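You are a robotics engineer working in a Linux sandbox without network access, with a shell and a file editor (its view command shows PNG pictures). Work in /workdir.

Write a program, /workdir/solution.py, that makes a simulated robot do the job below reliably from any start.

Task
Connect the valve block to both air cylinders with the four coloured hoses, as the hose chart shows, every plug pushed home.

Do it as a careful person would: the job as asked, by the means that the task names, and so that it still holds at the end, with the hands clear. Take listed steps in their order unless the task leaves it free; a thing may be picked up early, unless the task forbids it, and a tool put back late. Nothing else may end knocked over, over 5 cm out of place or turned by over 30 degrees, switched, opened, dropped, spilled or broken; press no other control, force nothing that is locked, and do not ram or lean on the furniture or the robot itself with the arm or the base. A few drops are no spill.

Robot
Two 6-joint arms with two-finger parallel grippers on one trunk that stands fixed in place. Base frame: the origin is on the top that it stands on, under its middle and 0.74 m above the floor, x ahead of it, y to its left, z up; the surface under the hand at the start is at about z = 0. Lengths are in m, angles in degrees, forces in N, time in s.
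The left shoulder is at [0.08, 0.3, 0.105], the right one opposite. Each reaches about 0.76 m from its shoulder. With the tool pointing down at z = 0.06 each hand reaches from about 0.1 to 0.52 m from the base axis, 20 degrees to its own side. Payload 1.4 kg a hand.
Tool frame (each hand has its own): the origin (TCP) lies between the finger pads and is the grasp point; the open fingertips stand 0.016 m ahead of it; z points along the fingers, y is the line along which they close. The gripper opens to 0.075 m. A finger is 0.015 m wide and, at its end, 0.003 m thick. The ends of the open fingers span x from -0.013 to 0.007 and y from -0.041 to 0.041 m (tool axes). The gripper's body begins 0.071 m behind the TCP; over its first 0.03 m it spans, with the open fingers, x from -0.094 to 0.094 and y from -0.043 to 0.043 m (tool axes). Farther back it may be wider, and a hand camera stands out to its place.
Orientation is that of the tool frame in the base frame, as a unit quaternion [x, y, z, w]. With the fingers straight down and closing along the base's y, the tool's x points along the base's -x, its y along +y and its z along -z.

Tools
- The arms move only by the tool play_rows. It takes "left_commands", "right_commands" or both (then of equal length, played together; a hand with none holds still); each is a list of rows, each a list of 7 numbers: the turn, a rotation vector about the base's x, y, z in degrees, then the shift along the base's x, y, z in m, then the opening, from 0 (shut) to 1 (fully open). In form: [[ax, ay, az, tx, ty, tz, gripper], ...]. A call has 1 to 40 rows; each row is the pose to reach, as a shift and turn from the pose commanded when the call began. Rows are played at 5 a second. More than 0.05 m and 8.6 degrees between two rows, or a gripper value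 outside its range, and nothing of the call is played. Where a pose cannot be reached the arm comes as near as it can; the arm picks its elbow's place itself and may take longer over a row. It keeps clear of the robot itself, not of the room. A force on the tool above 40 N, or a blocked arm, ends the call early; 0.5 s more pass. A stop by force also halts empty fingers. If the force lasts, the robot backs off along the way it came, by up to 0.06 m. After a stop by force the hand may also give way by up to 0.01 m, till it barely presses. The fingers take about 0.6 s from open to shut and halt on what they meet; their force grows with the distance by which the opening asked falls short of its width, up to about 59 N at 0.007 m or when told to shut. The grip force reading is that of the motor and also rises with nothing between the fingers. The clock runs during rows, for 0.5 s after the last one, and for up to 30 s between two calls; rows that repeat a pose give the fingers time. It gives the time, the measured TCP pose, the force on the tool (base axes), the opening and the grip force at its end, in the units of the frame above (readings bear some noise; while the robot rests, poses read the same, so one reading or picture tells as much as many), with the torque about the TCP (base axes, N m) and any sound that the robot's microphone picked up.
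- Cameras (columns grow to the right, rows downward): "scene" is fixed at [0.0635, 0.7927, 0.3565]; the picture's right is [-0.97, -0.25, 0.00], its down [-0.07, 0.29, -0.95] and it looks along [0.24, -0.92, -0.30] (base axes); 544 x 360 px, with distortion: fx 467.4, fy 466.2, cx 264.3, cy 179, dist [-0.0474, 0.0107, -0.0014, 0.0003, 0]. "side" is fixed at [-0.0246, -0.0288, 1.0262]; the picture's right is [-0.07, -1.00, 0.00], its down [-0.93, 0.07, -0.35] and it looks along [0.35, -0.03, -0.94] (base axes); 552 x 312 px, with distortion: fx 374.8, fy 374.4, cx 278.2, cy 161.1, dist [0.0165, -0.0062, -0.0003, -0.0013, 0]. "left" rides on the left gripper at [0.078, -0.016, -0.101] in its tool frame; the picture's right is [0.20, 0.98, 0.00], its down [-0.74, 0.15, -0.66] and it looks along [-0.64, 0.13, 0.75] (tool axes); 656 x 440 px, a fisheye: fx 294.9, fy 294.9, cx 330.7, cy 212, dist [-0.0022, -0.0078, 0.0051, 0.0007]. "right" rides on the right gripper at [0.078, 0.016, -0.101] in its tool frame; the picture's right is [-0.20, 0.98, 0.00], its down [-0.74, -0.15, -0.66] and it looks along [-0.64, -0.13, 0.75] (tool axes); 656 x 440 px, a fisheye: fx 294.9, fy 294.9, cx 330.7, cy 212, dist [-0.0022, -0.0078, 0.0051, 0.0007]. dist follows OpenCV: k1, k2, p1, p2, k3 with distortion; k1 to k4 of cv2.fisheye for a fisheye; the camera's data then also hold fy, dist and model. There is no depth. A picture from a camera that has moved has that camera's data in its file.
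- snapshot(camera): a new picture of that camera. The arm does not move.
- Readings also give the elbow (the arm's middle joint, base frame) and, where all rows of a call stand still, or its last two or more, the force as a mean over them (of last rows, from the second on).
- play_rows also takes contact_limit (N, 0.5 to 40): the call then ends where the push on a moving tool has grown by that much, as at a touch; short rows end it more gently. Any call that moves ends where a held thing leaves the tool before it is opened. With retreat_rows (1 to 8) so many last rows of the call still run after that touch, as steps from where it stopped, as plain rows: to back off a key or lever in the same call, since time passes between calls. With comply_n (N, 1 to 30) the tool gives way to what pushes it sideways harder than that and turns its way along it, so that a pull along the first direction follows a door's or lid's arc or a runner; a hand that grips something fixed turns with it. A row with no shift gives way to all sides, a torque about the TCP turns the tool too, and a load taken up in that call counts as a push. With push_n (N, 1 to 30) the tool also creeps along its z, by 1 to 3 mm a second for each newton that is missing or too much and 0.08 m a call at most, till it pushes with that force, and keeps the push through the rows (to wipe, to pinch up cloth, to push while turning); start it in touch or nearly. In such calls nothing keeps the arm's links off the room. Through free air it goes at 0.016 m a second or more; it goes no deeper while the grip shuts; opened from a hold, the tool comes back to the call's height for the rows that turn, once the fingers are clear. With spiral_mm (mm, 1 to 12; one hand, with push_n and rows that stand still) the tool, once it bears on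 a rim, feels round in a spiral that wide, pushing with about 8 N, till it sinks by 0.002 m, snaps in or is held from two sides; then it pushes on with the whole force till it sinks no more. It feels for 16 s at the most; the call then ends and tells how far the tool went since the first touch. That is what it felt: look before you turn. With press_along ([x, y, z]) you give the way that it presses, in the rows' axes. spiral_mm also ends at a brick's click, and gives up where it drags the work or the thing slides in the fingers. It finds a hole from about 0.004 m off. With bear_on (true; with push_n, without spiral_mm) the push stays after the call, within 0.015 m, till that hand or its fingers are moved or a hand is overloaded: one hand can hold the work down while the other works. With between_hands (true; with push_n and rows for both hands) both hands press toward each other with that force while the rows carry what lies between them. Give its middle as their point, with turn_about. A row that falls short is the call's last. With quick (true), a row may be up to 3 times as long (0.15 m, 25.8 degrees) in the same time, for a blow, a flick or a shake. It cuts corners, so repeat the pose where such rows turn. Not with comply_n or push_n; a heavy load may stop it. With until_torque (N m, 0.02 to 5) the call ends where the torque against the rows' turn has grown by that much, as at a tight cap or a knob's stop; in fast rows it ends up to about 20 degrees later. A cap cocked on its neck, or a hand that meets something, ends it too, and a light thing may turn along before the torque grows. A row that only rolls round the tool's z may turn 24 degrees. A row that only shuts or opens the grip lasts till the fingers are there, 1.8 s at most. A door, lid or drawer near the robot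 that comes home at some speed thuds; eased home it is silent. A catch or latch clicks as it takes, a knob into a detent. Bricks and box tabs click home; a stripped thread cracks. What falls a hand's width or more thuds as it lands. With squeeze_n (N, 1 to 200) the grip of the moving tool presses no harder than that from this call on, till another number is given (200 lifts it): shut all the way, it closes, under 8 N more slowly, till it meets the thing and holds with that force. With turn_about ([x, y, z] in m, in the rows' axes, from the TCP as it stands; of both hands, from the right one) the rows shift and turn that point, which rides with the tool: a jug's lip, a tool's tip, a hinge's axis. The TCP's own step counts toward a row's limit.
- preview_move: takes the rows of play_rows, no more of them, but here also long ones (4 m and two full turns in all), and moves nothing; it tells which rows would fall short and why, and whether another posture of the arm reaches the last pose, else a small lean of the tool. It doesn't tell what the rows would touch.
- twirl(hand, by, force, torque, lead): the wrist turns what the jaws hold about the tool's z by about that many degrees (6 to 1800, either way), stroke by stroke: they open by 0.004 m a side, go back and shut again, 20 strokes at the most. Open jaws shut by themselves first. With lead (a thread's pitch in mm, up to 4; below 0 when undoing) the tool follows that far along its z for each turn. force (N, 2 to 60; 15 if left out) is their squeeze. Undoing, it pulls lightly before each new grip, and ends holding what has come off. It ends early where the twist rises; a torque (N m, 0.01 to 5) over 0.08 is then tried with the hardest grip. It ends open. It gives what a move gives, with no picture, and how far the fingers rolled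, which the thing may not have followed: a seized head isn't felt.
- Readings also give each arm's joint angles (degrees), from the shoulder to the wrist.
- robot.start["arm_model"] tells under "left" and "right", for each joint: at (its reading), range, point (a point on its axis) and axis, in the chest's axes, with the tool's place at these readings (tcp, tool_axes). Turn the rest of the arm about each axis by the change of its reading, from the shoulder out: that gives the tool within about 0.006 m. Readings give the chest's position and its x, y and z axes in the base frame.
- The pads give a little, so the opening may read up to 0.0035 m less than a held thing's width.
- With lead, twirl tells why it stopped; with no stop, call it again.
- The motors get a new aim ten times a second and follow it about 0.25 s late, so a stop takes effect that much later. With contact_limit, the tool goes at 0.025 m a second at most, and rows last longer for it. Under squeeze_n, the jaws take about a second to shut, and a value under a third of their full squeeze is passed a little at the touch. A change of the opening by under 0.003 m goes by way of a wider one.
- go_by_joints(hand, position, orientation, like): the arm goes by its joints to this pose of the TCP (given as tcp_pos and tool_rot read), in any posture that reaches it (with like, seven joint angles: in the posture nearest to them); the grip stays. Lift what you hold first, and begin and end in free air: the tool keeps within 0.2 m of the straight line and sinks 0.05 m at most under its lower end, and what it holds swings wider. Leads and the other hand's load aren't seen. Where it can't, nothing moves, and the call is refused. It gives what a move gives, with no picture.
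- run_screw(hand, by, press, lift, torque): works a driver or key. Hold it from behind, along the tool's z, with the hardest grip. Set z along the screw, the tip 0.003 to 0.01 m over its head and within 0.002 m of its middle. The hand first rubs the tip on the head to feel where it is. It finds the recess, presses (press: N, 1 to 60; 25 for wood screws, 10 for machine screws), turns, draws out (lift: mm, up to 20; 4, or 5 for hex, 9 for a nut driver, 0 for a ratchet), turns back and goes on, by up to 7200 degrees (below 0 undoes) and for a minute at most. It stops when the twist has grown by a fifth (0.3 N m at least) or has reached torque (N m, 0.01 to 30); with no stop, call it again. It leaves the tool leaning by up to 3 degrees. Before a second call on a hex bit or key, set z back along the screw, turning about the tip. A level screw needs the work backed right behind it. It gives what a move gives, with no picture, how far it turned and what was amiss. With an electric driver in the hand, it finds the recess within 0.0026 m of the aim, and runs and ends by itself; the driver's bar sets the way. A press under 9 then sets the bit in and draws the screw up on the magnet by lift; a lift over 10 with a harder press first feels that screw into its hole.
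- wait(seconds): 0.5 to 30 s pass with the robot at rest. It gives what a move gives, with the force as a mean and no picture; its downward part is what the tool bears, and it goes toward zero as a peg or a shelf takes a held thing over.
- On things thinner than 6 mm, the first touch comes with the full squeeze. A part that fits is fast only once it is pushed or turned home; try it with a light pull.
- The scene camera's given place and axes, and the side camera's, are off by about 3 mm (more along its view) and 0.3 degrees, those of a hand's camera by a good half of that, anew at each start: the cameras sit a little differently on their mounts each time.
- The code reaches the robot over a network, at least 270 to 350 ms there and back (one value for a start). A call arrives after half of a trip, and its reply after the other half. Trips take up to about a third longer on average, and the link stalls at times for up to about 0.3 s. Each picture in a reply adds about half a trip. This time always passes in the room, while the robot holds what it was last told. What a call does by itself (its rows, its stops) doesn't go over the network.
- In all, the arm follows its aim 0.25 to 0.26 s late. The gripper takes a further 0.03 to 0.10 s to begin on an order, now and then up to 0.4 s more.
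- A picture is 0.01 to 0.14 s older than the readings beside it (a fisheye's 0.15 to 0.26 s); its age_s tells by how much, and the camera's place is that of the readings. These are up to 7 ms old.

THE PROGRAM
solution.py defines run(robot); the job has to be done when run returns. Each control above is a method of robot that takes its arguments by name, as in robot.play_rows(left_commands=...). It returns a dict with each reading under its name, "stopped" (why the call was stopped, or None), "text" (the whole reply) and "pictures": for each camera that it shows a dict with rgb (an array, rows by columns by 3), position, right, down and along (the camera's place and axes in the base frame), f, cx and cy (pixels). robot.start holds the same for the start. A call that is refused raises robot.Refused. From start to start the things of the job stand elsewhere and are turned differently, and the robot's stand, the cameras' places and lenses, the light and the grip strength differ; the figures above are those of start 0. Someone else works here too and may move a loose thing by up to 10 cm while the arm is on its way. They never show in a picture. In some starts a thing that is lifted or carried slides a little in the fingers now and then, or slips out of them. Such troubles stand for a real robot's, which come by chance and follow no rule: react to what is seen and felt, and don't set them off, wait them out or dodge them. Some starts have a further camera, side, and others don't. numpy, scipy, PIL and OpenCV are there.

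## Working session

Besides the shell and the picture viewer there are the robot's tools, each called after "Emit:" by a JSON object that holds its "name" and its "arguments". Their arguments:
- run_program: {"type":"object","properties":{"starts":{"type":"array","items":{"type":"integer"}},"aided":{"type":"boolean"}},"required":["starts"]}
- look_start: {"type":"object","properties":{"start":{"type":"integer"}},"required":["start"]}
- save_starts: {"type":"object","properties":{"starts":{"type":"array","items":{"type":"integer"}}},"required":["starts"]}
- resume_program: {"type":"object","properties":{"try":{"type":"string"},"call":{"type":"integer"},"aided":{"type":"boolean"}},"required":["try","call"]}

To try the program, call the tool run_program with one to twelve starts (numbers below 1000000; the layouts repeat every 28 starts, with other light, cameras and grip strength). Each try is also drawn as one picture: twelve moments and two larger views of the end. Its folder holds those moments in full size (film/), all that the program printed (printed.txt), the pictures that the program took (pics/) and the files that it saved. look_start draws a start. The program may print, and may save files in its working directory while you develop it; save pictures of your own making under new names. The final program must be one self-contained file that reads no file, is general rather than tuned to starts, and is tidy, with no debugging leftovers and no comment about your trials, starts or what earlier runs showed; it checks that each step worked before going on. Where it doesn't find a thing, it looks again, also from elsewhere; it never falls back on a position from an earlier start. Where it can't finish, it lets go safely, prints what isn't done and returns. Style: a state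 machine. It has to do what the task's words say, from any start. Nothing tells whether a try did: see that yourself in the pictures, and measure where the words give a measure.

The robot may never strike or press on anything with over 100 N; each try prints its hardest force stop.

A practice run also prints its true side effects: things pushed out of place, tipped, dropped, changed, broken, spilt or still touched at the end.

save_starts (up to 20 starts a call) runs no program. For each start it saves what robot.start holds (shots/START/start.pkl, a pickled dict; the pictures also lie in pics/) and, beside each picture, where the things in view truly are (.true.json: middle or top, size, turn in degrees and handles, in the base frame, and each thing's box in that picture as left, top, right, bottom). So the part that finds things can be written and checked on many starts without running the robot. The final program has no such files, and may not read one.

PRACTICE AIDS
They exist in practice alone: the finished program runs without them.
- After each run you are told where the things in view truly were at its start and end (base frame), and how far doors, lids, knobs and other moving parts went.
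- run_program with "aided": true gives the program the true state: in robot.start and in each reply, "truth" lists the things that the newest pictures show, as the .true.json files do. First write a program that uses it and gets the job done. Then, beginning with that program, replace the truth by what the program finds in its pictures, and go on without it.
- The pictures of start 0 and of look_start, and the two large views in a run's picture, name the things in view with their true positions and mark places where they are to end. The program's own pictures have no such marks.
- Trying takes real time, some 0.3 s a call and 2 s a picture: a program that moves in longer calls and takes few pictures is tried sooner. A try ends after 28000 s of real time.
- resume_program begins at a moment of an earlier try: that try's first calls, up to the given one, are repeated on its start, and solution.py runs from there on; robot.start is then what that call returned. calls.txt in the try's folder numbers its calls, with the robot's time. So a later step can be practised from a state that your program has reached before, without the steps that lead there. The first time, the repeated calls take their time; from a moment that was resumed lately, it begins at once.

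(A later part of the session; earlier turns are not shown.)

```bash
cd /workdir; cat src/f_plan.py
```

```text
# ---------------------------------------------------------------- planning

class Survey:
    """What is known of the table: the loose plugs, where hoses lie and where something tall stands."""

    GRID = Table.GRID
    TALL_Z = 0.055
    HOSE_HEIGHTS = np.arange(0.0025, 0.048, 0.003)

    def __init__(self, calibration):
        self.calibration = calibration
        self.plugs, self.tables = [], []
        self.sharpness = np.zeros(self.GRID.shape[:2], np.float32)
        self.hoses = {colour: np.full_like(self.sharpness, 0.1) for colour in COLOURS}
        self.tall, self.tall_seen = np.ones_like(self.sharpness), np.zeros_like(self.sharpness)
        self.crossings = Counter()

    def value(self, grid_map, points):
        return sample(grid_map, ((points[..., :2] - self.GRID[0, 0, :2]) / Table.STEP)[..., ::-1])

    def age(self, moved_colour):
        """After a hose has been handled, newer pictures overrule all that is known."""
        self.plugs = [plug for plug in self.plugs if plug.colour != moved_colour]
        self.tables = []
        self.sharpness *= 0.01
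        for plug in self.plugs:
            plug.sharpness *= 0.01
        for lower in COLOURS:
            self.crossings[moved_colour, lower] *= 0.4

    def forget(self, plug):
        self.plugs = [other for other in self.plugs if other is not plug]

    def add(self, table):
        low, high = self.GRID * [1, 1, 0] + Z * 0.004, self.GRID * [1, 1, 0] + Z * self.TALL_Z
        sharpness = table.sharpness(low)
        better = sharpness > self.sharpness
        self.sharpness[better] = sharpness[better]
        for colour in COLOURS:
            self.hoses[colour][better] = table.amount(colour, low[better])[0]
        amount, seen = table.amount("yellow", high)
        bulky = cv2.morphologyEx(cv2.morphologyEx(np.uint8(amount > 0.3), cv2.MORPH_CLOSE, disc(1)),
                                 cv2.MORPH_OPEN, disc(5))
        self.tall[cv2.erode(np.uint8(seen), disc(6)) > bulky] = 0
        self.tall_seen[bulky > 0] = 1
        self.tables = self.tables[-11:] + [table]
        self.crossings.update(table.crossings())
        self.add_plugs(table)

    def add_plugs(self, table):
        outline = np.array([[x, y, 0] for x in (-0.025, 0, 0.022) for y in (-0.012, 0.012)])
        self.plugs = [plug for plug in self.plugs
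                      if table.sharpness(plug.pose.apply(outline)).min() < plug.sharpness + 0.02]
        earlier = list(self.plugs)
        for plug in table.plugs:
            plug.sharpness = float(table.sharpness(plug.pose.apply(outline)).mean())
            same = min((other for other in earlier if other.colour == plug.colour), key=plug.distance, default=None)
            if same is None or same.distance(plug) > 0.02:
                self.plugs.append(plug)
                continue
            earlier.remove(same)
            if same.sharpness * same.score < plug.sharpness * plug.score:
                self.plugs[self.plugs.index(same)] = plug

    def lies_on(self, upper, lower):
        return self.crossings[upper, lower] > self.crossings[lower, upper] + 0.3

    def near_tall(self, points, cells):
        return self.value(cv2.dilate(self.tall * self.tall_seen, disc(cells)), points) > 0.5

    def in_work_area(self, plug):
        """Whether a find is in front of the plate, and no part of the robot's feet or of a fixture nearby."""
        from_feet = np.linalg.norm(self.calibration.plate().apply(plug.place)[:2] - FEET, axis=1).min()
        return abs(plug.place[1]) < 0.42 and from_feet > 0.09 and not self.near_tall(plug.place, 3)

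    def best_plugs(self, colour, count):
        """The surest loose plugs of a colour, from left to right."""
        plugs = [plug for plug in self.plugs if plug.colour == colour and self.in_work_area(plug)]
        return sorted(sorted(plugs, key=lambda plug: -plug.score)[:count], key=lambda plug: -plug.place[1])

    def agreement(self, z):
        """For each colour, how well the views agree on it at each point of a level."""
        points = np.float32(self.GRID * [1, 1, 0] + Z * z)
        amounts = np.zeros((len(COLOURS), *self.sharpness.shape), np.float32)
        weights, views = 1e-6, 0
        for table in self.tables:
            weight = table.sharpness(points)
            pixels = table.view.project(points[weight > 0])
            weights, views = weights + weight, views + (weight > 0)
            amounts[:, weight > 0] += [weight[weight > 0] * np.minimum(sample(table.plain[colour], pixels) / 0.6, 1)
                                       for colour in COLOURS]
        return amounts / weights * (views > 2)

    def trace_hoses(self):
        """Maps the hoses by the points in space at which the views agree on a colour, and gives their heights."""
        agreement = np.array([self.agreement(z) for z in self.HOSE_HEIGHTS])
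        self.hoses = dict(zip(COLOURS, np.clip(3 * agreement.max(0) - 1.5, 0, 1)))
        return dict(zip(COLOURS, np.float32(self.HOSE_HEIGHTS[agreement.argmax(0)])))

    def hose_bits(self, colour):
        """Straight bits of a hose, each given as a plug that would lie in its place."""
        heights, yaws = self.trace_hoses()[colour], np.arange(-90, 90, 10) * DEG
        patch = np.array([[[x, y, 0] for x in np.linspace(-16, 16, 9)] for y in (0, -2, 2, -8, 8)]) / 1000
        patches, finds, bits = np.array([patch @ turn(Z * yaw).T for yaw in yaws]), [], []
        for place in self.GRID[self.hoses[colour] > 0.8]:
            scores = self.value(self.hoses[colour], place + patches).mean(-1) @ [0.6, 0.2, 0.2, -0.5, -0.5]
            height = max(np.median(self.value(heights, place + patches[scores.argmax(), 0])) + 0.003, SLEEVE_RADIUS)
            finds.append(Plug(colour, plug_pose(place, yaws[scores.argmax()]).at_height(height), scores.max()))
        for bit in sorted(finds, key=lambda find: -find.score):
            if bit.score > 0.5 and all(bit.distance(other) > 0.012 for other in bits) and self.in_work_area(bit):
                bits.append(bit)
        return bits

    def clutter(self, colour, points):
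        """How much of other hoses lies at these points, along the last but one axis."""
        return self.value(np.max([self.hoses[other] for other in COLOURS if other != colour], 0), points).mean(-1)


def solid(corners):
    """Points all over a convex part."""
    return np.array([a + (b - a) * share for a, b in combinations(corners, 2) for share in np.linspace(0, 1, 6)])


def way_lengths(places):
    """How far each of some places along a hose is from the first one."""
    tree = minimum_spanning_tree(np.linalg.norm(np.array(places) - np.array(places)[:, None], axis=-1))
    return shortest_path(tree, directed=False, indices=0)


def over(tool):
    """The pose from which the hand comes down to this one."""
    return tool.shifted(0.012 * tool.R[:, 0]).at_height(0.09)


@dataclass(frozen=True)
class Grasp:
    """How a plug is taken: the tool's lean, how far behind the sleeve's middle, and which way round.

    A tug takes a bit of hose, away from its plugs.
    """
    lean: float
    back: float = 0.006
    reverse: bool = False
    tug: bool = False

    @property
    def on_hose(self):
        return self.tug or self.back > 2 * SLEEVE_HALF

    def tool(self, plug_pose):
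        R = tool_turn(yaw_of(plug_pose) + np.pi * self.reverse, self.lean * DEG)
        place = plug_pose.apply(-X * self.back)
        return Pose(R, place - Z * (SLEEVE_RADIUS + (FINGER @ R[2]).min()))


@dataclass
class Errand:
    """An arm takes a plug to a port, or, with no port, lays it down at a spot."""
    arm: Arm
    plug: Plug
    grasp: Grasp
    port: str = None
    spot: Pose = None
    tries: int = 0


class Planner:
    """Chooses the next errand. Hoses keep their U shape: the plugs of one never pass each other."""

    HANDS = {opening: np.vstack([solid(FINGER + Y * opening / 2) * [1, sign, 1] for sign in (-1, 1)]
                                + [solid(BODY), solid(CAMERA)]) for opening in (GRASP_OPENING, WIDE_OPENING)}
    FOOTPRINT = np.array([[x, y, 0] for x in np.linspace(-0.012, 0.012, 7) for y in np.linspace(-0.016, 0.016, 9)])
    PLUGGING_GRASPS = {Grasp(22): 0.0, Grasp(17): 0.1, Grasp(27): 0.1, Grasp(22, 0.01): 0.25, Grasp(32): 0.3}
    SHIFTING_GRASPS = {**PLUGGING_GRASPS, Grasp(6): 0.3, Grasp(10, -0.008): 0.4, Grasp(-15, -0.008): 1.5,
                       Grasp(10, 0.042): 0.8, Grasp(20, 0.055): 0.9,
                       Grasp(8, 0.0, True): 0.8, Grasp(8, 0.045, True): 1.2}
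    TUGGING_GRASPS = {Grasp(10, 0.0, tug=True): 0.0, Grasp(25, 0.0, tug=True): 0.2}
    SPOTS = np.array([[x, y, SLEEVE_RADIUS] for x in np.arange(-25, -10) / 100 for y in np.arange(-30, 31) / 100])
    NARROWEST, WIDEST = 0.045, 0.29
    MOST_CLEARINGS, MOST_TUGS = 4, 6

    def __init__(self, job):
        self.job, self.survey = job, job.survey
        self.failures, self.used_spots = [], []
        self.clearings, self.tugs = Counter(), Counter()
        self.current = None

    def collides(self, tool, taken, margin=0.0015, opening=GRASP_OPENING):
        """Whether the open hand would come down on the plate, the chart, a plugged-in plug or anything tall."""
        points, plate = tool.apply(self.HANDS[opening]), self.job.plate
        fronts = [[-0.045 if port in taken else 0.0, y - 0.008, 0.0] for port, y in PORT_Y.items()]
        backs = [[FACE_X, y + 0.008, PORT_Z + 0.008] for y in PORT_Y.values()]
        low, high = np.vstack([plate.low, fronts, [0.09, -1, 0]]), np.vstack([plate.high, backs, [1, 1, 1]])
        if ((points[:, None] > low - margin) & (points[:, None] < high + margin)).all(2).any():
            return True
        low_points = points[(points[:, 2] < 0.078) & (points[:, 0] < 0)]
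        return bool(self.survey.near_tall(low_points, 3 + int(1500 * margin)).any())

    def can_go(self, arm, tool, taken, spare=1):
        return not self.collides(tool, taken, 0.002 * spare) and arm.reaches(tool, over(tool), spare=spare)

    def grasp_cost(self, plug, grasp):
        """What speaks against a grasp: other hoses and plugs under the fingers, and earlier failures."""
        footprint = plug.pose.apply(self.FOOTPRINT - X * grasp.back)
        clutter = float(self.survey.clutter(plug.colour, footprint))
        for other in self.job.loose_plugs(plug.colour):
            if other is not plug:
                clutter += (np.abs(other.pose.local(footprint)[:, :2]) < [0.022, SLEEVE_RADIUS]).all(1).mean()
        failed = [0.3 + 0.9 * (abs(errand.grasp.back - grasp.back) < 0.01) + 0.4 * (errand.grasp == grasp)
                  for errand in self.failures
                  if errand.plug.colour == plug.colour and errand.plug.distance(plug) < 0.025]
        return 4 * clutter + 2 * (plug.covered and not grasp.on_hose) + sum(failed)

    def takings(self, plug, grasps):
        """The arms and grasps that can take a plug, with their costs, the best first."""
        found = []
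        for grasp in grasps:
            cost = grasps[grasp] + self.grasp_cost(plug, grasp)
            for arm in self.job.arms.values():
                if self.can_go(arm, grasp.tool(plug.pose), self.job.plugged):
                    stretch = np.linalg.norm(arm.joints(grasp.tool(plug.pose), arm.chain.home) - arm.chain.home)
                    found.append((cost + 0.1 * stretch + 0.05 * (arm is not self.job.arm), arm, grasp))
        return sorted(found, key=lambda taking: taking[0])

    def untidiness(self, places, port, partner):
        """The cost of bringing a plug to these places while its partner stays where it is."""
        if partner is None:
            return np.zeros(places.shape[:-1])
        place, partner_port = partner
        aside = (places - place)[..., 1] * np.sign(PORT_Y[port] - PORT_Y[partner_port])
        apart = np.linalg.norm((places - place)[..., :2], axis=-1)
        return 60 * np.maximum(self.NARROWEST - aside, 0) + 40 * np.maximum(apart - self.WIDEST, 0)

    def in_loop(self, places, port, colour):
        """Whether a plug bound for this port would be trapped at these places by a hose that gets plugged in.

        If the port is inside the loop, only the part of the loop that hangs in the air is a hindrance.
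        """
        ys = [PORT_Y[each] for each in self.job.chart[colour]]
        middle, half = np.mean(ys), np.ptp(ys) / 2
        depth = 0.11 if abs(PORT_Y[port] - middle) < half else 0.25 - 0.85 * half
        return np.hypot(places[..., 0] / depth, (places[..., 1] - middle) / (half + 0.04)) < 1

    def links(self, plug, places):
        """Whether a plug, on its way to these places, passes over a hose that lies on its own."""
        ys = [other.place[1] for other in self.job.loose_plugs() if self.survey.lies_on(other.colour, plug.colour)]
        return ((plug.place[1:2] - ys) * (places[:, 1:2] - ys) < 0).any(1)

    def in_the_way(self, colour, other_colour):
        """The jobs of another hose whose plugs would be hard to take once this hose is plugged in."""
        def blocked(plug):
            tool, taken = Grasp(22).tool(plug.pose), self.job.free_ports(colour)
            return plug.place[0] > -0.1 and self.collides(tool, taken) and not self.collides(tool, [])

        if self.clearings[other_colour] >= self.MOST_CLEARINGS:
            return []
        begun = len(self.job.free_ports(colour)) == 1
        leeway = 0.04 if begun else 0.01 * self.clearings[other_colour]
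        return [(plug, port, partner) for plug, port, partner in self.jobs(other_colour)
                if self.in_loop(plug.place - X * leeway, port, colour) or blocked(plug)]

    def hindrance(self, colour, later_colour):
        """The cost of doing a hose before another one that is in its way, is passed over or lies on it."""
        passed = [(plug.place[1] - other.place[1]) * (PORT_Y[port] - other.place[1]) < 0
                  for plug, port, _ in self.jobs(colour) for other in self.job.loose_plugs(later_colour)]
        return len(self.in_the_way(colour, later_colour)) + 0.3 * sum(passed) \
            + 3 * self.survey.lies_on(later_colour, colour)

    def orders(self):
        """For each loose hose, the best order of hoses that begins with it, with its cost; the best first."""
        colours = list(filter(self.job.free_ports, COLOURS))
        hindrances = {pair: self.hindrance(*pair) for pair in permutations(colours, 2)}
        best = [min((sum(hindrances[pair] for pair in combinations(order, 2)), order)
                    for order in permutations(colours) if order[0] == colour) for colour in colours]
        return sorted((cost + 4 * len(self.job.free_ports(order[0])) + (order[0] != self.current), order)
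                      for cost, order in best)

    def plugging(self, plug, port):
        for cost, arm, grasp in self.takings(plug, self.PLUGGING_GRASPS):
            if self.can_go(arm, grasp.tool(in_port(port, HOME_DEPTH)), self.job.plugged):
                return cost, Errand(arm, plug, grasp, port)
        return np.inf, None

    def spots(self, plug, cost):
        """Places for a plug, the best first, with these costs and those of lying among other things."""
        cost = cost + 6 * self.survey.clutter(plug.colour, self.SPOTS[:, None] + self.FOOTPRINT * [2.5, 1.4, 1])
        cost += 2 * (np.linalg.norm(self.SPOTS - plug.place, axis=1) < 0.04)
        for colour, place in self.used_spots:
            cost += 0.7 * (colour == plug.colour) * (np.linalg.norm(self.SPOTS - place, axis=1) < 0.04)
        for other in self.job.loose_plugs():
            if other is not plug:
                cost += 40 * np.maximum(0.05 - np.linalg.norm(self.SPOTS - other.place, axis=1), 0)
        return [(cost[k], self.SPOTS[k]) for k in np.argsort(cost)[:240:3]]

    def plug_spots(self, plug, port, partner=None, earlier=()):
        """Places near to a plug's port or, if other hoses are to be done earlier, just out of their way."""
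        to_go = np.abs(self.SPOTS[:, 1] - PORT_Y[port])
        cost = self.untidiness(self.SPOTS, port, partner) + 2 * np.abs(self.SPOTS[:, 0] + 0.14)
        cost += 5 * np.linalg.norm(self.SPOTS - plug.place, axis=1) + to_go if earlier else 8 * to_go
        cost += 2 * self.links(plug, self.SPOTS)
        for colour in earlier:
            cost += (3 if colour == earlier[0] else 1) * self.in_loop(self.SPOTS + X * 0.02, port, colour)
        if partner and not earlier:
            cost += np.minimum(self.untidiness(port_mouth(partner[1]) - X * TIP_END, partner[1], (self.SPOTS, port)),
                               min(self.untidiness(in_port(port, 0).p, port, partner), 1.0))
        return self.spots(plug, cost)

    def laying(self, arm, plug, grasp, spots):
        """The best of these spots at which this arm can lay the plug down, with its cost."""
        for yaw in np.radians([0, 40, -40, 80, -80]) + plug.yaw * grasp.tug:
            for cost, place in spots:
                if self.can_go(arm, grasp.tool(plug_pose(place, yaw)), self.job.plugged):
                    return cost + abs(yaw), plug_pose(place, yaw)
        return np.inf, None

    def shifting(self, plug, port, partner, earlier=()):
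        spots, best, arms = self.plug_spots(plug, port, partner, earlier), (np.inf, None), []
        for cost, arm, grasp in self.takings(plug, self.SHIFTING_GRASPS):
            if arm not in arms:
                spot_cost, spot = self.laying(arm, plug, grasp, spots)
                best = min(best, (cost + spot_cost, Errand(arm, plug, grasp, spot=spot)), key=lambda o: o[0])
                arms += [arm] if spot else []
        return best

    def jobs(self, colour):
        """For each loose plug of a colour: its port, and the place and port of its partner."""
        plugs, ports = self.job.loose_plugs(colour), self.job.free_ports(colour)
        if len(plugs) == 2:
            plugs = plugs[::-1] if plugs[0].crosses(plugs[1]) else plugs
            return [(plugs[k], ports[k], (plugs[1 - k].place, ports[1 - k])) for k in range(2)]
        return [(plug, min(ports, key=lambda port: abs(PORT_Y[port] - plug.place[1])), None) for plug in plugs]

    def options(self, order):
        """The errands that bring the first of these hoses on or clear its way, with their costs; None for a tug."""
        options = [self.shifting(*job, order[:k])
                   for k in range(1, len(order)) for job in self.in_the_way(order[0], order[k])]
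        hindered = 3.5 * bool(options)
        for plug, port, partner in self.jobs(order[0]):
            cost, errand = self.plugging(plug, port)
            untidiness = float(self.untidiness(in_port(port, 0).p, port, partner))
            options.append((cost + untidiness + hindered, errand))
            if cost + untidiness > 1:
                shift_cost, shift = self.shifting(plug, port, partner)
                to_go = abs(plug.place[1] - PORT_Y[port])
                if shift and (cost > 1 or abs(shift.spot.p[1] - PORT_Y[port]) < to_go - 0.04):
                    options.append((shift_cost + 3.2 - 8 * to_go + hindered, shift))
        if all(cost > 5 + hindered for cost, _ in options) and self.tugs[order[0]] < self.MOST_TUGS:
            options.append((4 + 2 * self.tugs[order[0]], None))
        return options

    def tugging(self):
        """The way out for a plug that is hidden, caught or out of reach: its hose is drawn into the open."""
        colour = self.current
        self.tugs[colour] += 1
        bits, port = self.survey.hose_bits(colour), self.job.free_ports(colour)[0]
        ends = [port_mouth(each) for each in self.job.chart[colour] if each in self.job.plugged]
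        lengths = way_lengths(ends + [bit.place for bit in bits])[1:] if ends else np.zeros(len(bits))
        choices = [(3 * cost - 10 * length, length, bit, arm, grasp)
                   for bit, length in zip(bits, lengths) for cost, arm, grasp in self.takings(bit, self.TUGGING_GRASPS)]
        for _, length, bit, arm, grasp in sorted(choices, key=lambda choice: choice[0])[:5]:
            cost = 3 * np.abs(self.SPOTS[:, 1] - PORT_Y[port]) + 15 * np.abs(self.SPOTS[:, 0] + 0.23)
            for end in ends:
                cost += 60 * np.maximum(np.linalg.norm(self.SPOTS - end, axis=1) - length, 0)
            spot = self.laying(arm, bit, grasp, self.spots(bit, cost))[1]
            if spot:
                return Errand(arm, bit, grasp, spot=spot)
        return None

    def choose(self):
        """The cheapest errand, counting what it costs to do its hose before the others.

        Where there is none, the current hose is the one to be tugged at, or None if nothing is left to try.
        """
        best_cost, best, orders, self.current = np.inf, None, self.orders(), None
        for order_cost, order in orders:
            if order_cost + 1.5 < best_cost:
                for cost, errand in self.options(order):
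                    if order_cost + cost < best_cost:
                        best_cost, best, self.current = order_cost + cost, errand, order[0]
        if best and best.plug.colour != self.current:
            self.clearings[best.plug.colour] += 1
        return best
```

Emit:
{"name": "run_program", "arguments": {"starts": [3024,3025,3026,3027,3028,3029,3030,3031,3032,3033,3034,3035]}}

```text
start 3024: the program ran to its end; ended at 805 s after 358 calls; force stops 0; side effects: none; picture: runs/040_start3024/film.png
truly, at the start (base frame, m): yellow air hose middle [0.218, 0.183, 0.003]; yellow hose plug middle [0.329, 0.164, 0.008], turned -121.0 degrees; yellow hose plug middle [0.288, 0.095, 0.008], turned -121.0 degrees; blue air hose middle [0.285, -0.012, 0.003]; blue hose plug middle [0.398, -0.003, 0.008], turned -106.0 degrees; blue hose plug middle [0.376, -0.08, 0.008], turned -106.0 degrees; black air hose middle [0.304, -0.148, 0.003]; black hose plug middle [0.414, -0.12, 0.008], turned -97.0 degrees; black hose plug middle [0.405, -0.199, 0.008], turned -97.0 degrees; red air hose middle [0.191, -0.303, 0.003]; red hose plug middle [0.281, -0.235, 0.008], turned -74.0 degrees; red hose plug middle [0.303, -0.312, 0.008], turned -74.0 degrees; small yellow cylinder middle [0.36, 0.285, 0.035], turned -83.0 degrees; small yellow cylinder middle [0.435, 0.375, 0.035], turned -88.0 degrees; small yellow cylinder middle [0.34, 0.375, 0.035], turned -93.0 degrees; small yellow cylinder middle [0.265, 0.285, 0.035], turned -96.0 degrees
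truly, at the end (base frame, m): yellow air hose middle [0.355, -0.209, 0.023]; yellow hose plug middle [0.448, -0.108, 0.036], turned -90.0 degrees; yellow hose plug middle [0.448, -0.315, 0.036], turned -90.0 degrees; blue air hose middle [0.357, 0.032, 0.018]; blue hose plug middle [0.448, 0.135, 0.036], turned -90.0 degrees; blue hose plug middle [0.448, -0.072, 0.036], turned -90.0 degrees; black air hose middle [0.345, -0.19, 0.017]; black hose plug middle [0.448, -0.144, 0.036], turned -90.0 degrees; black hose plug middle [0.448, -0.235, 0.036], turned -90.0 degrees; red air hose middle [0.345, 0.01, 0.018]; red hose plug middle [0.448, 0.055, 0.036], turned -90.0 degrees; red hose plug middle [0.448, -0.036, 0.036], turned -90.0 degrees; small yellow cylinder middle [0.245, 0.375, 0.035], turned -86.0 degrees; small yellow cylinder middle [0.265, 0.285, 0.035], turned -96.0 degrees; small yellow cylinder middle [0.34, 0.375, 0.035], turned -93.0 degrees; small yellow cylinder middle [0.36, 0.285, 0.035], turned -83.0 degrees

start 3025: the program ran to its end; ended at 1159 s after 527 calls; force stops 0; side effects: none; picture: runs/040_start3025/film.png
truly, at the start (base frame, m): yellow air hose middle [0.175, 0.202, 0.003]; yellow hose plug middle [0.279, 0.245, 0.008], turned -88.0 degrees; yellow hose plug middle [0.281, 0.165, 0.008], turned -88.0 degrees; blue air hose middle [0.156, -0.039, 0.003]; blue hose plug middle [0.261, 0.004, 0.008], turned -89.0 degrees; blue hose plug middle [0.262, -0.079, 0.008], turned -90.0 degrees; black air hose middle [0.246, 0.036, 0.003]; black hose plug middle [0.357, 0.057, 0.008], turned -100.0 degrees; black hose plug middle [0.343, -0.022, 0.008], turned -100.0 degrees; red air hose middle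 [0.17, -0.218, 0.003]; red hose plug middle [0.254, -0.142, 0.008], turned -69.0 degrees; red hose plug middle [0.283, -0.217, 0.008], turned -69.0 degrees; small yellow cylinder middle [0.31, 0.385, 0.035], turned -83.0 degrees; small yellow cylinder middle [0.385, 0.475, 0.035], turned -88.0 degrees; small yellow cylinder middle [0.215, 0.385, 0.035], turned -96.0 degrees; small yellow cylinder middle [0.29, 0.475, 0.035], turned -93.0 degrees
truly, at the end (base frame, m): yellow air hose middle [0.305, -0.11, 0.023]; yellow hose plug middle [0.397, -0.008, 0.036], turned -90.0 degrees; yellow hose plug middle [0.398, -0.215, 0.036], turned -90.0 degrees; blue air hose middle [0.306, 0.131, 0.021]; blue hose plug middle [0.398, 0.235, 0.036], turned -90.0 degrees; blue hose plug middle [0.397, 0.028, 0.036], turned -91.0 degrees; black air hose middle [0.295, -0.084, 0.017]; black hose plug middle [0.398, -0.044, 0.036], turned -90.0 degrees; black hose plug middle [0.398, -0.135, 0.036], turned -90.0 degrees; red air hose middle [0.294, 0.111, 0.022]; red hose plug middle [0.397, 0.155, 0.036], turned -90.0 degrees; red hose plug middle [0.398, 0.064, 0.036], turned -90.0 degrees; small yellow cylinder middle [0.215, 0.385, 0.035], turned -96.0 degrees; small yellow cylinder middle [0.31, 0.385, 0.035], turned -83.0 degrees; small yellow cylinder middle [0.195, 0.475, 0.035], turned -86.0 degrees; small yellow cylinder middle [0.29, 0.475, 0.035], turned -93.0 degrees

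start 3026: the program ran to its end; ended at 973 s after 438 calls; force stops 0; side effects: none; picture: runs/040_start3026/film.png
truly, at the start (base frame, m): yellow air hose middle [0.261, 0.265, 0.003]; yellow hose plug middle [0.363, 0.312, 0.008], turned -86.0 degrees; yellow hose plug middle [0.369, 0.232, 0.008], turned -86.0 degrees; blue air hose middle [0.218, 0.085, 0.003]; blue hose plug middle [0.315, 0.142, 0.008], turned -80.0 degrees; blue hose plug middle [0.329, 0.064, 0.008], turned -80.0 degrees; black air hose middle [0.193, -0.041, 0.003]; black hose plug middle [0.303, -0.016, 0.008], turned -98.0 degrees; black hose plug middle [0.291, -0.095, 0.008], turned -98.0 degrees; red air hose middle [0.179, -0.26, 0.003]; red hose plug middle [0.236, -0.163, 0.008], turned -51.0 degrees; red hose plug middle [0.286, -0.225, 0.008], turned -51.0 degrees; small yellow cylinder middle [0.31, 0.385, 0.035], turned -83.0 degrees; small yellow cylinder middle [0.385, 0.475, 0.035], turned -88.0 degrees; small yellow cylinder middle [0.215, 0.385, 0.035], turned -96.0 degrees; small yellow cylinder middle [0.29, 0.475, 0.035], turned -93.0 degrees
truly, at the end (base frame, m): yellow air hose middle [0.305, -0.108, 0.022]; yellow hose plug middle [0.397, -0.008, 0.036], turned -90.0 degrees; yellow hose plug middle [0.398, -0.215, 0.036], turned -90.0 degrees; blue air hose middle [0.306, 0.131, 0.018]; blue hose plug middle [0.398, 0.235, 0.036], turned -90.0 degrees; blue hose plug middle [0.398, 0.028, 0.036], turned -90.0 degrees; black air hose middle [0.295, -0.089, 0.017]; black hose plug middle [0.398, -0.044, 0.036], turned -90.0 degrees; black hose plug middle [0.398, -0.135, 0.036], turned -90.0 degrees; red air hose middle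 [0.295, 0.11, 0.018]; red hose plug middle [0.398, 0.155, 0.036], turned -90.0 degrees; red hose plug middle [0.398, 0.064, 0.036], turned -90.0 degrees; small yellow cylinder middle [0.215, 0.385, 0.035], turned -96.0 degrees; small yellow cylinder middle [0.31, 0.385, 0.035], turned -83.0 degrees; small yellow cylinder middle [0.195, 0.475, 0.035], turned -86.0 degrees; small yellow cylinder middle [0.29, 0.475, 0.035], turned -93.0 degrees

start 3027: the program ran to its end; ended at 1195 s after 528 calls; force stops 0; side effects: none; picture: runs/040_start3027/film.png
truly, at the start (base frame, m): yellow air hose middle [0.176, 0.265, 0.003]; yellow hose plug middle [0.289, 0.273, 0.008], turned -107.0 degrees; yellow hose plug middle [0.266, 0.197, 0.008], turned -107.0 degrees; blue air hose middle [0.199, 0.099, 0.003]; blue hose plug middle [0.308, 0.121, 0.008], turned -99.0 degrees; blue hose plug middle [0.297, 0.034, 0.008], turned -104.0 degrees; black air hose middle [0.252, 0.021, 0.004]; black hose plug middle [0.362, 0.039, 0.007], turned -105.0 degrees; black hose plug middle [0.348, -0.041, 0.007], turned -100.0 degrees; red air hose middle [0.226, -0.27, 0.003]; red hose plug middle [0.306, -0.191, 0.008], turned -66.0 degrees; red hose plug middle [0.338, -0.264, 0.008], turned -66.0 degrees; small yellow cylinder middle [0.31, 0.385, 0.035], turned -83.0 degrees; small yellow cylinder middle [0.385, 0.475, 0.035], turned -88.0 degrees; small yellow cylinder middle [0.215, 0.385, 0.035], turned -96.0 degrees; small yellow cylinder middle [0.29, 0.475, 0.035], turned -93.0 degrees
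truly, at the end (base frame, m): yellow air hose middle [0.305, -0.11, 0.023]; yellow hose plug middle [0.398, -0.008, 0.036], turned -90.0 degrees; yellow hose plug middle [0.398, -0.215, 0.036], turned -90.0 degrees; blue air hose middle [0.306, 0.131, 0.018]; blue hose plug middle [0.398, 0.235, 0.036], turned -89.0 degrees; blue hose plug middle [0.398, 0.028, 0.036], turned -90.0 degrees; black air hose middle [0.295, -0.089, 0.017]; black hose plug middle [0.398, -0.044, 0.036], turned -90.0 degrees; black hose plug middle [0.398, -0.135, 0.036], turned -90.0 degrees; red air hose middle [0.297, 0.097, 0.018]; red hose plug middle [0.398, 0.155, 0.036], turned -90.0 degrees; red hose plug middle [0.398, 0.064, 0.036], turned -90.0 degrees; small yellow cylinder middle [0.215, 0.385, 0.035], turned -96.0 degrees; small yellow cylinder middle [0.31, 0.385, 0.035], turned -83.0 degrees; small yellow cylinder middle [0.195, 0.475, 0.035], turned -86.0 degrees; small yellow cylinder middle [0.29, 0.475, 0.035], turned -93.0 degrees

start 3028: the program ran to its end; ended at 948 s after 403 calls; force stops 0; side effects: none; picture: runs/040_start3028/film.png
truly, at the start (base frame, m): yellow air hose middle [0.345, 0.31, 0.004]; yellow hose plug middle [0.457, 0.293, 0.008], turned -120.0 degrees; yellow hose plug middle [0.417, 0.223, 0.008], turned -120.0 degrees; blue air hose middle [0.397, 0.204, 0.003]; blue hose plug middle [0.491, 0.142, 0.008], turned -144.0 degrees; blue hose plug middle [0.426, 0.095, 0.008], turned -144.0 degrees; black air hose middle [0.252, 0.079, 0.003]; black hose plug middle [0.364, 0.062, 0.008], turned -120.0 degrees; black hose plug middle [0.324, -0.008, 0.008], turned -120.0 degrees; red air hose middle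 [0.167, 0.058, 0.005]; red hose plug middle [0.277, 0.034, 0.007], turned -122.0 degrees; red hose plug middle [0.234, -0.032, 0.007], turned -123.0 degrees; small yellow cylinder middle [0.566, 0.403, 0.035], turned -141.0 degrees; small yellow cylinder middle [0.633, 0.336, 0.035], turned -128.0 degrees; small yellow cylinder middle [0.615, 0.481, 0.035], turned -131.0 degrees; small yellow cylinder middle [0.682, 0.414, 0.035], turned -138.0 degrees
truly, at the end (base frame, m): yellow air hose middle [0.28, -0.011, 0.023]; yellow hose plug middle [0.417, -0.004, 0.036], turned -135.0 degrees; yellow hose plug middle [0.271, -0.151, 0.036], turned -135.0 degrees; blue air hose middle [0.451, 0.159, 0.018]; blue hose plug middle [0.589, 0.168, 0.036], turned -135.0 degrees; blue hose plug middle [0.443, 0.021, 0.036], turned -135.0 degrees; black air hose middle [0.286, 0.01, 0.017]; black hose plug middle [0.392, -0.03, 0.036], turned -135.0 degrees; black hose plug middle [0.327, -0.094, 0.036], turned -135.0 degrees; red air hose middle [0.428, 0.152, 0.018]; red hose plug middle [0.532, 0.111, 0.036], turned -135.0 degrees; red hose plug middle [0.468, 0.047, 0.036], turned -135.0 degrees; small yellow cylinder middle [0.566, 0.403, 0.035], turned -141.0 degrees; small yellow cylinder middle [0.615, 0.481, 0.035], turned -131.0 degrees; small yellow cylinder middle [0.633, 0.336, 0.035], turned -128.0 degrees

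start 3029: the program ran to its end; ended at 1392 s after 626 calls; force stops 0; side effects: none; picture: runs/040_start3029/film.png
truly, at the start (base frame, m): yellow air hose middle [0.241, 0.252, 0.003]; yellow hose plug middle [0.354, 0.255, 0.008], turned -109.0 degrees; yellow hose plug middle [0.327, 0.18, 0.008], turned -109.0 degrees; blue air hose middle [0.196, 0.061, 0.003]; blue hose plug middle [0.3, 0.104, 0.008], turned -88.0 degrees; blue hose plug middle [0.303, 0.024, 0.008], turned -88.0 degrees; black air hose middle [0.202, -0.074, 0.003]; black hose plug middle [0.29, -0.033, 0.008], turned -70.0 degrees; black hose plug middle [0.317, -0.108, 0.008], turned -70.0 degrees; red air hose middle [0.131, -0.13, 0.003]; red hose plug middle [0.242, -0.145, 0.008], turned -119.0 degrees; red hose plug middle [0.204, -0.215, 0.008], turned -119.0 degrees; small yellow cylinder middle [0.31, 0.385, 0.035], turned -83.0 degrees; small yellow cylinder middle [0.385, 0.475, 0.035], turned -88.0 degrees; small yellow cylinder middle [0.215, 0.385, 0.035], turned -96.0 degrees; small yellow cylinder middle [0.29, 0.475, 0.035], turned -93.0 degrees
truly, at the end (base frame, m): yellow air hose middle [0.307, -0.111, 0.018]; yellow hose plug middle [0.398, -0.008, 0.036], turned -90.0 degrees; yellow hose plug middle [0.398, -0.215, 0.036], turned -90.0 degrees; blue air hose middle [0.307, 0.132, 0.018]; blue hose plug middle [0.398, 0.235, 0.036], turned -90.0 degrees; blue hose plug middle [0.398, 0.028, 0.036], turned -90.0 degrees; black air hose middle [0.303, -0.059, 0.02]; black hose plug middle [0.398, -0.044, 0.036], turned -90.0 degrees; black hose plug middle [0.398, -0.135, 0.036], turned -90.0 degrees; red air hose middle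 [0.295, 0.108, 0.018]; red hose plug middle [0.398, 0.155, 0.036], turned -90.0 degrees; red hose plug middle [0.398, 0.064, 0.036], turned -90.0 degrees; small yellow cylinder middle [0.215, 0.385, 0.035], turned -96.0 degrees; small yellow cylinder middle [0.31, 0.385, 0.035], turned -83.0 degrees; small yellow cylinder middle [0.195, 0.475, 0.035], turned -86.0 degrees; small yellow cylinder middle [0.29, 0.475, 0.035], turned -93.0 degrees

start 3030: the program ran to its end; ended at 977 s after 435 calls; force stops 0; side effects: none; picture: runs/040_start3030/film.png
truly, at the start (base frame, m): yellow air hose middle [0.243, 0.146, 0.003]; yellow hose plug middle [0.357, 0.159, 0.008], turned -104.0 degrees; yellow hose plug middle [0.333, 0.082, 0.008], turned -102.0 degrees; blue air hose middle [0.219, 0.08, 0.004]; blue hose plug middle [0.325, 0.119, 0.007], turned -90.0 degrees; blue hose plug middle [0.325, 0.039, 0.007], turned -90.0 degrees; black air hose middle [0.242, -0.035, 0.003]; black hose plug middle [0.354, -0.04, 0.008], turned -113.0 degrees; black hose plug middle [0.323, -0.113, 0.008], turned -113.0 degrees; red air hose middle [0.233, -0.225, 0.003]; red hose plug middle [0.327, -0.163, 0.008], turned -77.0 degrees; red hose plug middle [0.345, -0.241, 0.008], turned -77.0 degrees; small yellow cylinder middle [0.31, 0.385, 0.035], turned -83.0 degrees; small yellow cylinder middle [0.385, 0.475, 0.035], turned -88.0 degrees; small yellow cylinder middle [0.215, 0.385, 0.035], turned -96.0 degrees; small yellow cylinder middle [0.29, 0.475, 0.035], turned -93.0 degrees
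truly, at the end (base frame, m): yellow air hose middle [0.305, -0.11, 0.023]; yellow hose plug middle [0.398, -0.008, 0.036], turned -90.0 degrees; yellow hose plug middle [0.398, -0.215, 0.036], turned -90.0 degrees; blue air hose middle [0.306, 0.131, 0.018]; blue hose plug middle [0.398, 0.235, 0.036], turned -90.0 degrees; blue hose plug middle [0.398, 0.028, 0.036], turned -90.0 degrees; black air hose middle [0.295, -0.09, 0.017]; black hose plug middle [0.398, -0.044, 0.036], turned -90.0 degrees; black hose plug middle [0.398, -0.135, 0.036], turned -90.0 degrees; red air hose middle [0.295, 0.11, 0.018]; red hose plug middle [0.398, 0.155, 0.036], turned -90.0 degrees; red hose plug middle [0.398, 0.064, 0.036], turned -90.0 degrees; small yellow cylinder middle [0.215, 0.385, 0.035], turned -96.0 degrees; small yellow cylinder middle [0.31, 0.385, 0.035], turned -83.0 degrees; small yellow cylinder middle [0.195, 0.475, 0.035], turned -86.0 degrees; small yellow cylinder middle [0.29, 0.475, 0.035], turned -93.0 degrees

start 3031: the program ran to its end; ended at 1014 s after 445 calls; force stops 0; side effects: none; picture: runs/040_start3031/film.png
truly, at the start (base frame, m): yellow air hose middle [0.195, 0.244, 0.003]; yellow hose plug middle [0.304, 0.275, 0.008], turned -95.0 degrees; yellow hose plug middle [0.296, 0.195, 0.008], turned -95.0 degrees; blue air hose middle [0.204, 0.082, 0.003]; blue hose plug middle [0.307, 0.128, 0.008], turned -87.0 degrees; blue hose plug middle [0.312, 0.048, 0.008], turned -87.0 degrees; black air hose middle [0.219, -0.014, 0.003]; black hose plug middle [0.332, -0.012, 0.008], turned -110.0 degrees; black hose plug middle [0.305, -0.087, 0.008], turned -110.0 degrees; red air hose middle [0.248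, -0.249, 0.003]; red hose plug middle [0.351, -0.204, 0.008], turned -87.0 degrees; red hose plug middle [0.355, -0.283, 0.008], turned -87.0 degrees; small yellow cylinder middle [0.31, 0.385, 0.035], turned -83.0 degrees; small yellow cylinder middle [0.385, 0.475, 0.035], turned -88.0 degrees; small yellow cylinder middle [0.215, 0.385, 0.035], turned -96.0 degrees; small yellow cylinder middle [0.29, 0.475, 0.035], turned -93.0 degrees
truly, at the end (base frame, m): yellow air hose middle [0.306, -0.107, 0.023]; yellow hose plug middle [0.398, -0.008, 0.036], turned -90.0 degrees; yellow hose plug middle [0.398, -0.215, 0.036], turned -91.0 degrees; blue air hose middle [0.307, 0.132, 0.018]; blue hose plug middle [0.398, 0.235, 0.036], turned -90.0 degrees; blue hose plug middle [0.398, 0.028, 0.036], turned -90.0 degrees; black air hose middle [0.295, -0.091, 0.018]; black hose plug middle [0.398, -0.044, 0.036], turned -90.0 degrees; black hose plug middle [0.398, -0.135, 0.036], turned -90.0 degrees; red air hose middle [0.295, 0.11, 0.018]; red hose plug middle [0.398, 0.155, 0.036], turned -90.0 degrees; red hose plug middle [0.398, 0.064, 0.036], turned -90.0 degrees; small yellow cylinder middle [0.215, 0.385, 0.035], turned -96.0 degrees; small yellow cylinder middle [0.31, 0.385, 0.035], turned -83.0 degrees; small yellow cylinder middle [0.195, 0.475, 0.035], turned -86.0 degrees; small yellow cylinder middle [0.29, 0.475, 0.035], turned -93.0 degrees

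start 3032: the program ran to its end; ended at 949 s after 420 calls; force stops 0; side effects: none; picture: runs/040_start3032/film.png
truly, at the start (base frame, m): yellow air hose middle [0.137, 0.09, 0.003]; yellow hose plug middle [0.229, 0.156, 0.008], turned -76.0 degrees; yellow hose plug middle [0.249, 0.079, 0.008], turned -75.0 degrees; blue air hose middle [0.226, 0.098, 0.003]; blue hose plug middle [0.338, 0.101, 0.008], turned -109.0 degrees; blue hose plug middle [0.312, 0.025, 0.008], turned -109.0 degrees; black air hose middle [0.171, -0.031, 0.003]; black hose plug middle [0.282, -0.016, 0.008], turned -104.0 degrees; black hose plug middle [0.266, -0.094, 0.008], turned -100.0 degrees; red air hose middle [0.1, -0.095, 0.005]; red hose plug middle [0.215, -0.054, 0.007], turned -88.0 degrees; red hose plug middle [0.193, -0.153, 0.007], turned -95.0 degrees; small yellow cylinder middle [0.31, 0.385, 0.035], turned -83.0 degrees; small yellow cylinder middle [0.385, 0.475, 0.035], turned -88.0 degrees; small yellow cylinder middle [0.215, 0.385, 0.035], turned -96.0 degrees; small yellow cylinder middle [0.29, 0.475, 0.035], turned -93.0 degrees
truly, at the end (base frame, m): yellow air hose middle [0.306, -0.108, 0.021]; yellow hose plug middle [0.398, -0.008, 0.036], turned -90.0 degrees; yellow hose plug middle [0.398, -0.215, 0.036], turned -90.0 degrees; blue air hose middle [0.307, 0.132, 0.018]; blue hose plug middle [0.398, 0.235, 0.036], turned -90.0 degrees; blue hose plug middle [0.398, 0.028, 0.036], turned -90.0 degrees; black air hose middle [0.294, -0.089, 0.018]; black hose plug middle [0.398, -0.044, 0.036], turned -90.0 degrees; black hose plug middle [0.398, -0.135, 0.036], turned -90.0 degrees; red air hose middle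 [0.295, 0.108, 0.018]; red hose plug middle [0.398, 0.155, 0.036], turned -90.0 degrees; red hose plug middle [0.398, 0.064, 0.036], turned -90.0 degrees; small yellow cylinder middle [0.215, 0.385, 0.035], turned -96.0 degrees; small yellow cylinder middle [0.31, 0.385, 0.035], turned -83.0 degrees; small yellow cylinder middle [0.195, 0.475, 0.035], turned -86.0 degrees; small yellow cylinder middle [0.29, 0.475, 0.035], turned -93.0 degrees

start 3033: the program ran to its end; ended at 947 s after 418 calls; force stops 0; side effects: none; picture: runs/040_start3033/film.png
truly, at the start (base frame, m): yellow air hose middle [0.212, 0.24, 0.003]; yellow hose plug middle [0.315, 0.284, 0.008], turned -88.0 degrees; yellow hose plug middle [0.318, 0.204, 0.008], turned -88.0 degrees; blue air hose middle [0.186, 0.072, 0.003]; blue hose plug middle [0.274, 0.142, 0.008], turned -72.0 degrees; blue hose plug middle [0.299, 0.066, 0.008], turned -72.0 degrees; black air hose middle [0.218, -0.03, 0.003]; black hose plug middle [0.32, 0.018, 0.008], turned -86.0 degrees; black hose plug middle [0.326, -0.062, 0.008], turned -86.0 degrees; red air hose middle [0.252, -0.172, 0.003]; red hose plug middle [0.361, -0.198, 0.008], turned -124.0 degrees; red hose plug middle [0.316, -0.264, 0.008], turned -124.0 degrees; small yellow cylinder middle [0.31, 0.385, 0.035], turned -83.0 degrees; small yellow cylinder middle [0.385, 0.475, 0.035], turned -88.0 degrees; small yellow cylinder middle [0.215, 0.385, 0.035], turned -96.0 degrees; small yellow cylinder middle [0.29, 0.475, 0.035], turned -93.0 degrees
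truly, at the end (base frame, m): yellow air hose middle [0.305, -0.112, 0.023]; yellow hose plug middle [0.398, -0.008, 0.036], turned -90.0 degrees; yellow hose plug middle [0.398, -0.215, 0.036], turned -90.0 degrees; blue air hose middle [0.306, 0.132, 0.018]; blue hose plug middle [0.398, 0.235, 0.036], turned -90.0 degrees; blue hose plug middle [0.398, 0.028, 0.036], turned -90.0 degrees; black air hose middle [0.295, -0.091, 0.017]; black hose plug middle [0.398, -0.044, 0.036], turned -90.0 degrees; black hose plug middle [0.398, -0.135, 0.036], turned -90.0 degrees; red air hose middle [0.295, 0.11, 0.018]; red hose plug middle [0.398, 0.155, 0.036], turned -90.0 degrees; red hose plug middle [0.398, 0.064, 0.036], turned -90.0 degrees; small yellow cylinder middle [0.215, 0.385, 0.035], turned -96.0 degrees; small yellow cylinder middle [0.31, 0.385, 0.035], turned -83.0 degrees; small yellow cylinder middle [0.195, 0.475, 0.035], turned -86.0 degrees; small yellow cylinder middle [0.29, 0.475, 0.035], turned -93.0 degrees

start 3034: the program ran to its end; ended at 1226 s after 541 calls; force stops 0; side effects: none; picture: runs/040_start3034/film.png
truly, at the start (base frame, m): yellow air hose middle [0.349, 0.287, 0.004]; yellow hose plug middle [0.462, 0.283, 0.008], turned -113.0 degrees; yellow hose plug middle [0.431, 0.209, 0.008], turned -112.0 degrees; blue air hose middle [0.432, 0.21, 0.003]; blue hose plug middle [0.534, 0.163, 0.008], turned -136.0 degrees; blue hose plug middle [0.477, 0.107, 0.008], turned -136.0 degrees; black air hose middle [0.299, 0.19, 0.003]; black hose plug middle [0.389, 0.122, 0.008], turned -148.0 degrees; black hose plug middle [0.321, 0.08, 0.008], turned -148.0 degrees; red air hose middle [0.091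, -0.105, 0.003]; red hose plug middle [0.201, -0.082, 0.008], turned -99.0 degrees; red hose plug middle [0.188, -0.161, 0.008], turned -99.0 degrees; small yellow cylinder middle [0.566, 0.403, 0.035], turned -141.0 degrees; small yellow cylinder middle [0.633, 0.336, 0.035], turned -128.0 degrees; hose chart middle [0.548, -0.116, 0.133], turned -135.0 degrees; small yellow cylinder middle [0.615, 0.481, 0.035], turned -131.0 degrees
truly, at the end (base frame, m): yellow air hose middle [0.28, -0.011, 0.022]; yellow hose plug middle [0.417, -0.004, 0.036], turned -135.0 degrees; yellow hose plug middle [0.271, -0.151, 0.036], turned -135.0 degrees; blue air hose middle [0.451, 0.16, 0.018]; blue hose plug middle [0.589, 0.168, 0.036], turned -135.0 degrees; blue hose plug middle [0.443, 0.021, 0.036], turned -135.0 degrees; black air hose middle [0.286, 0.01, 0.017]; black hose plug middle [0.392, -0.03, 0.036], turned -135.0 degrees; black hose plug middle [0.327, -0.094, 0.036], turned -135.0 degrees; red air hose middle [0.427, 0.152, 0.019]; red hose plug middle [0.532, 0.111, 0.036], turned -135.0 degrees; red hose plug middle [0.468, 0.047, 0.036], turned -135.0 degrees; small yellow cylinder middle [0.566, 0.403, 0.035], turned -141.0 degrees; hose chart middle [0.548, -0.116, 0.133], turned -135.0 degrees; small yellow cylinder middle [0.633, 0.336, 0.035], turned -128.0 degrees; small yellow cylinder middle [0.615, 0.481, 0.035], turned -131.0 degrees
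Not done: the blue hose is not home in port A.

start 3035: the program ran to its end; ended at 1292 s after 589 calls; force stops 0; side effects: none; picture: runs/040_start3035/film.png
truly, at the start (base frame, m): yellow air hose middle [0.245, 0.266, 0.003]; yellow hose plug middle [0.357, 0.279, 0.008], turned -104.0 degrees; yellow hose plug middle [0.337, 0.202, 0.008], turned -104.0 degrees; blue air hose middle [0.187, 0.062, 0.005]; blue hose plug middle [0.293, 0.102, 0.007], turned -90.0 degrees; blue hose plug middle [0.293, 0.022, 0.007], turned -91.0 degrees; black air hose middle [0.262, 0.018, 0.003]; black hose plug middle [0.368, 0.056, 0.008], turned -91.0 degrees; black hose plug middle [0.367, -0.024, 0.008], turned -91.0 degrees; red air hose middle [0.244, -0.116, 0.003]; red hose plug middle [0.347, -0.069, 0.008], turned -87.0 degrees; red hose plug middle [0.352, -0.149, 0.008], turned -87.0 degrees; small yellow cylinder middle [0.31, 0.385, 0.035], turned -83.0 degrees; small yellow cylinder middle [0.385, 0.475, 0.035], turned -88.0 degrees; small yellow cylinder middle [0.215, 0.385, 0.035], turned -96.0 degrees; small yellow cylinder middle [0.29, 0.475, 0.035], turned -93.0 degrees
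truly, at the end (base frame, m): yellow air hose middle [0.305, -0.111, 0.023]; yellow hose plug middle [0.398, -0.008, 0.036], turned -90.0 degrees; yellow hose plug middle [0.398, -0.215, 0.036], turned -90.0 degrees; blue air hose middle [0.307, 0.132, 0.018]; blue hose plug middle [0.398, 0.235, 0.036], turned -90.0 degrees; blue hose plug middle [0.398, 0.028, 0.036], turned -90.0 degrees; black air hose middle [0.295, -0.091, 0.018]; black hose plug middle [0.398, -0.044, 0.036], turned -90.0 degrees; black hose plug middle [0.398, -0.135, 0.036], turned -90.0 degrees; red air hose middle [0.295, 0.109, 0.018]; red hose plug middle [0.398, 0.155, 0.036], turned -90.0 degrees; red hose plug middle [0.398, 0.064, 0.036], turned -90.0 degrees; small yellow cylinder middle [0.215, 0.385, 0.035], turned -96.0 degrees; small yellow cylinder middle [0.31, 0.385, 0.035], turned -83.0 degrees; small yellow cylinder middle [0.195, 0.475, 0.035], turned -86.0 degrees; small yellow cylinder middle [0.29, 0.475, 0.035], turned -93.0 degrees
```

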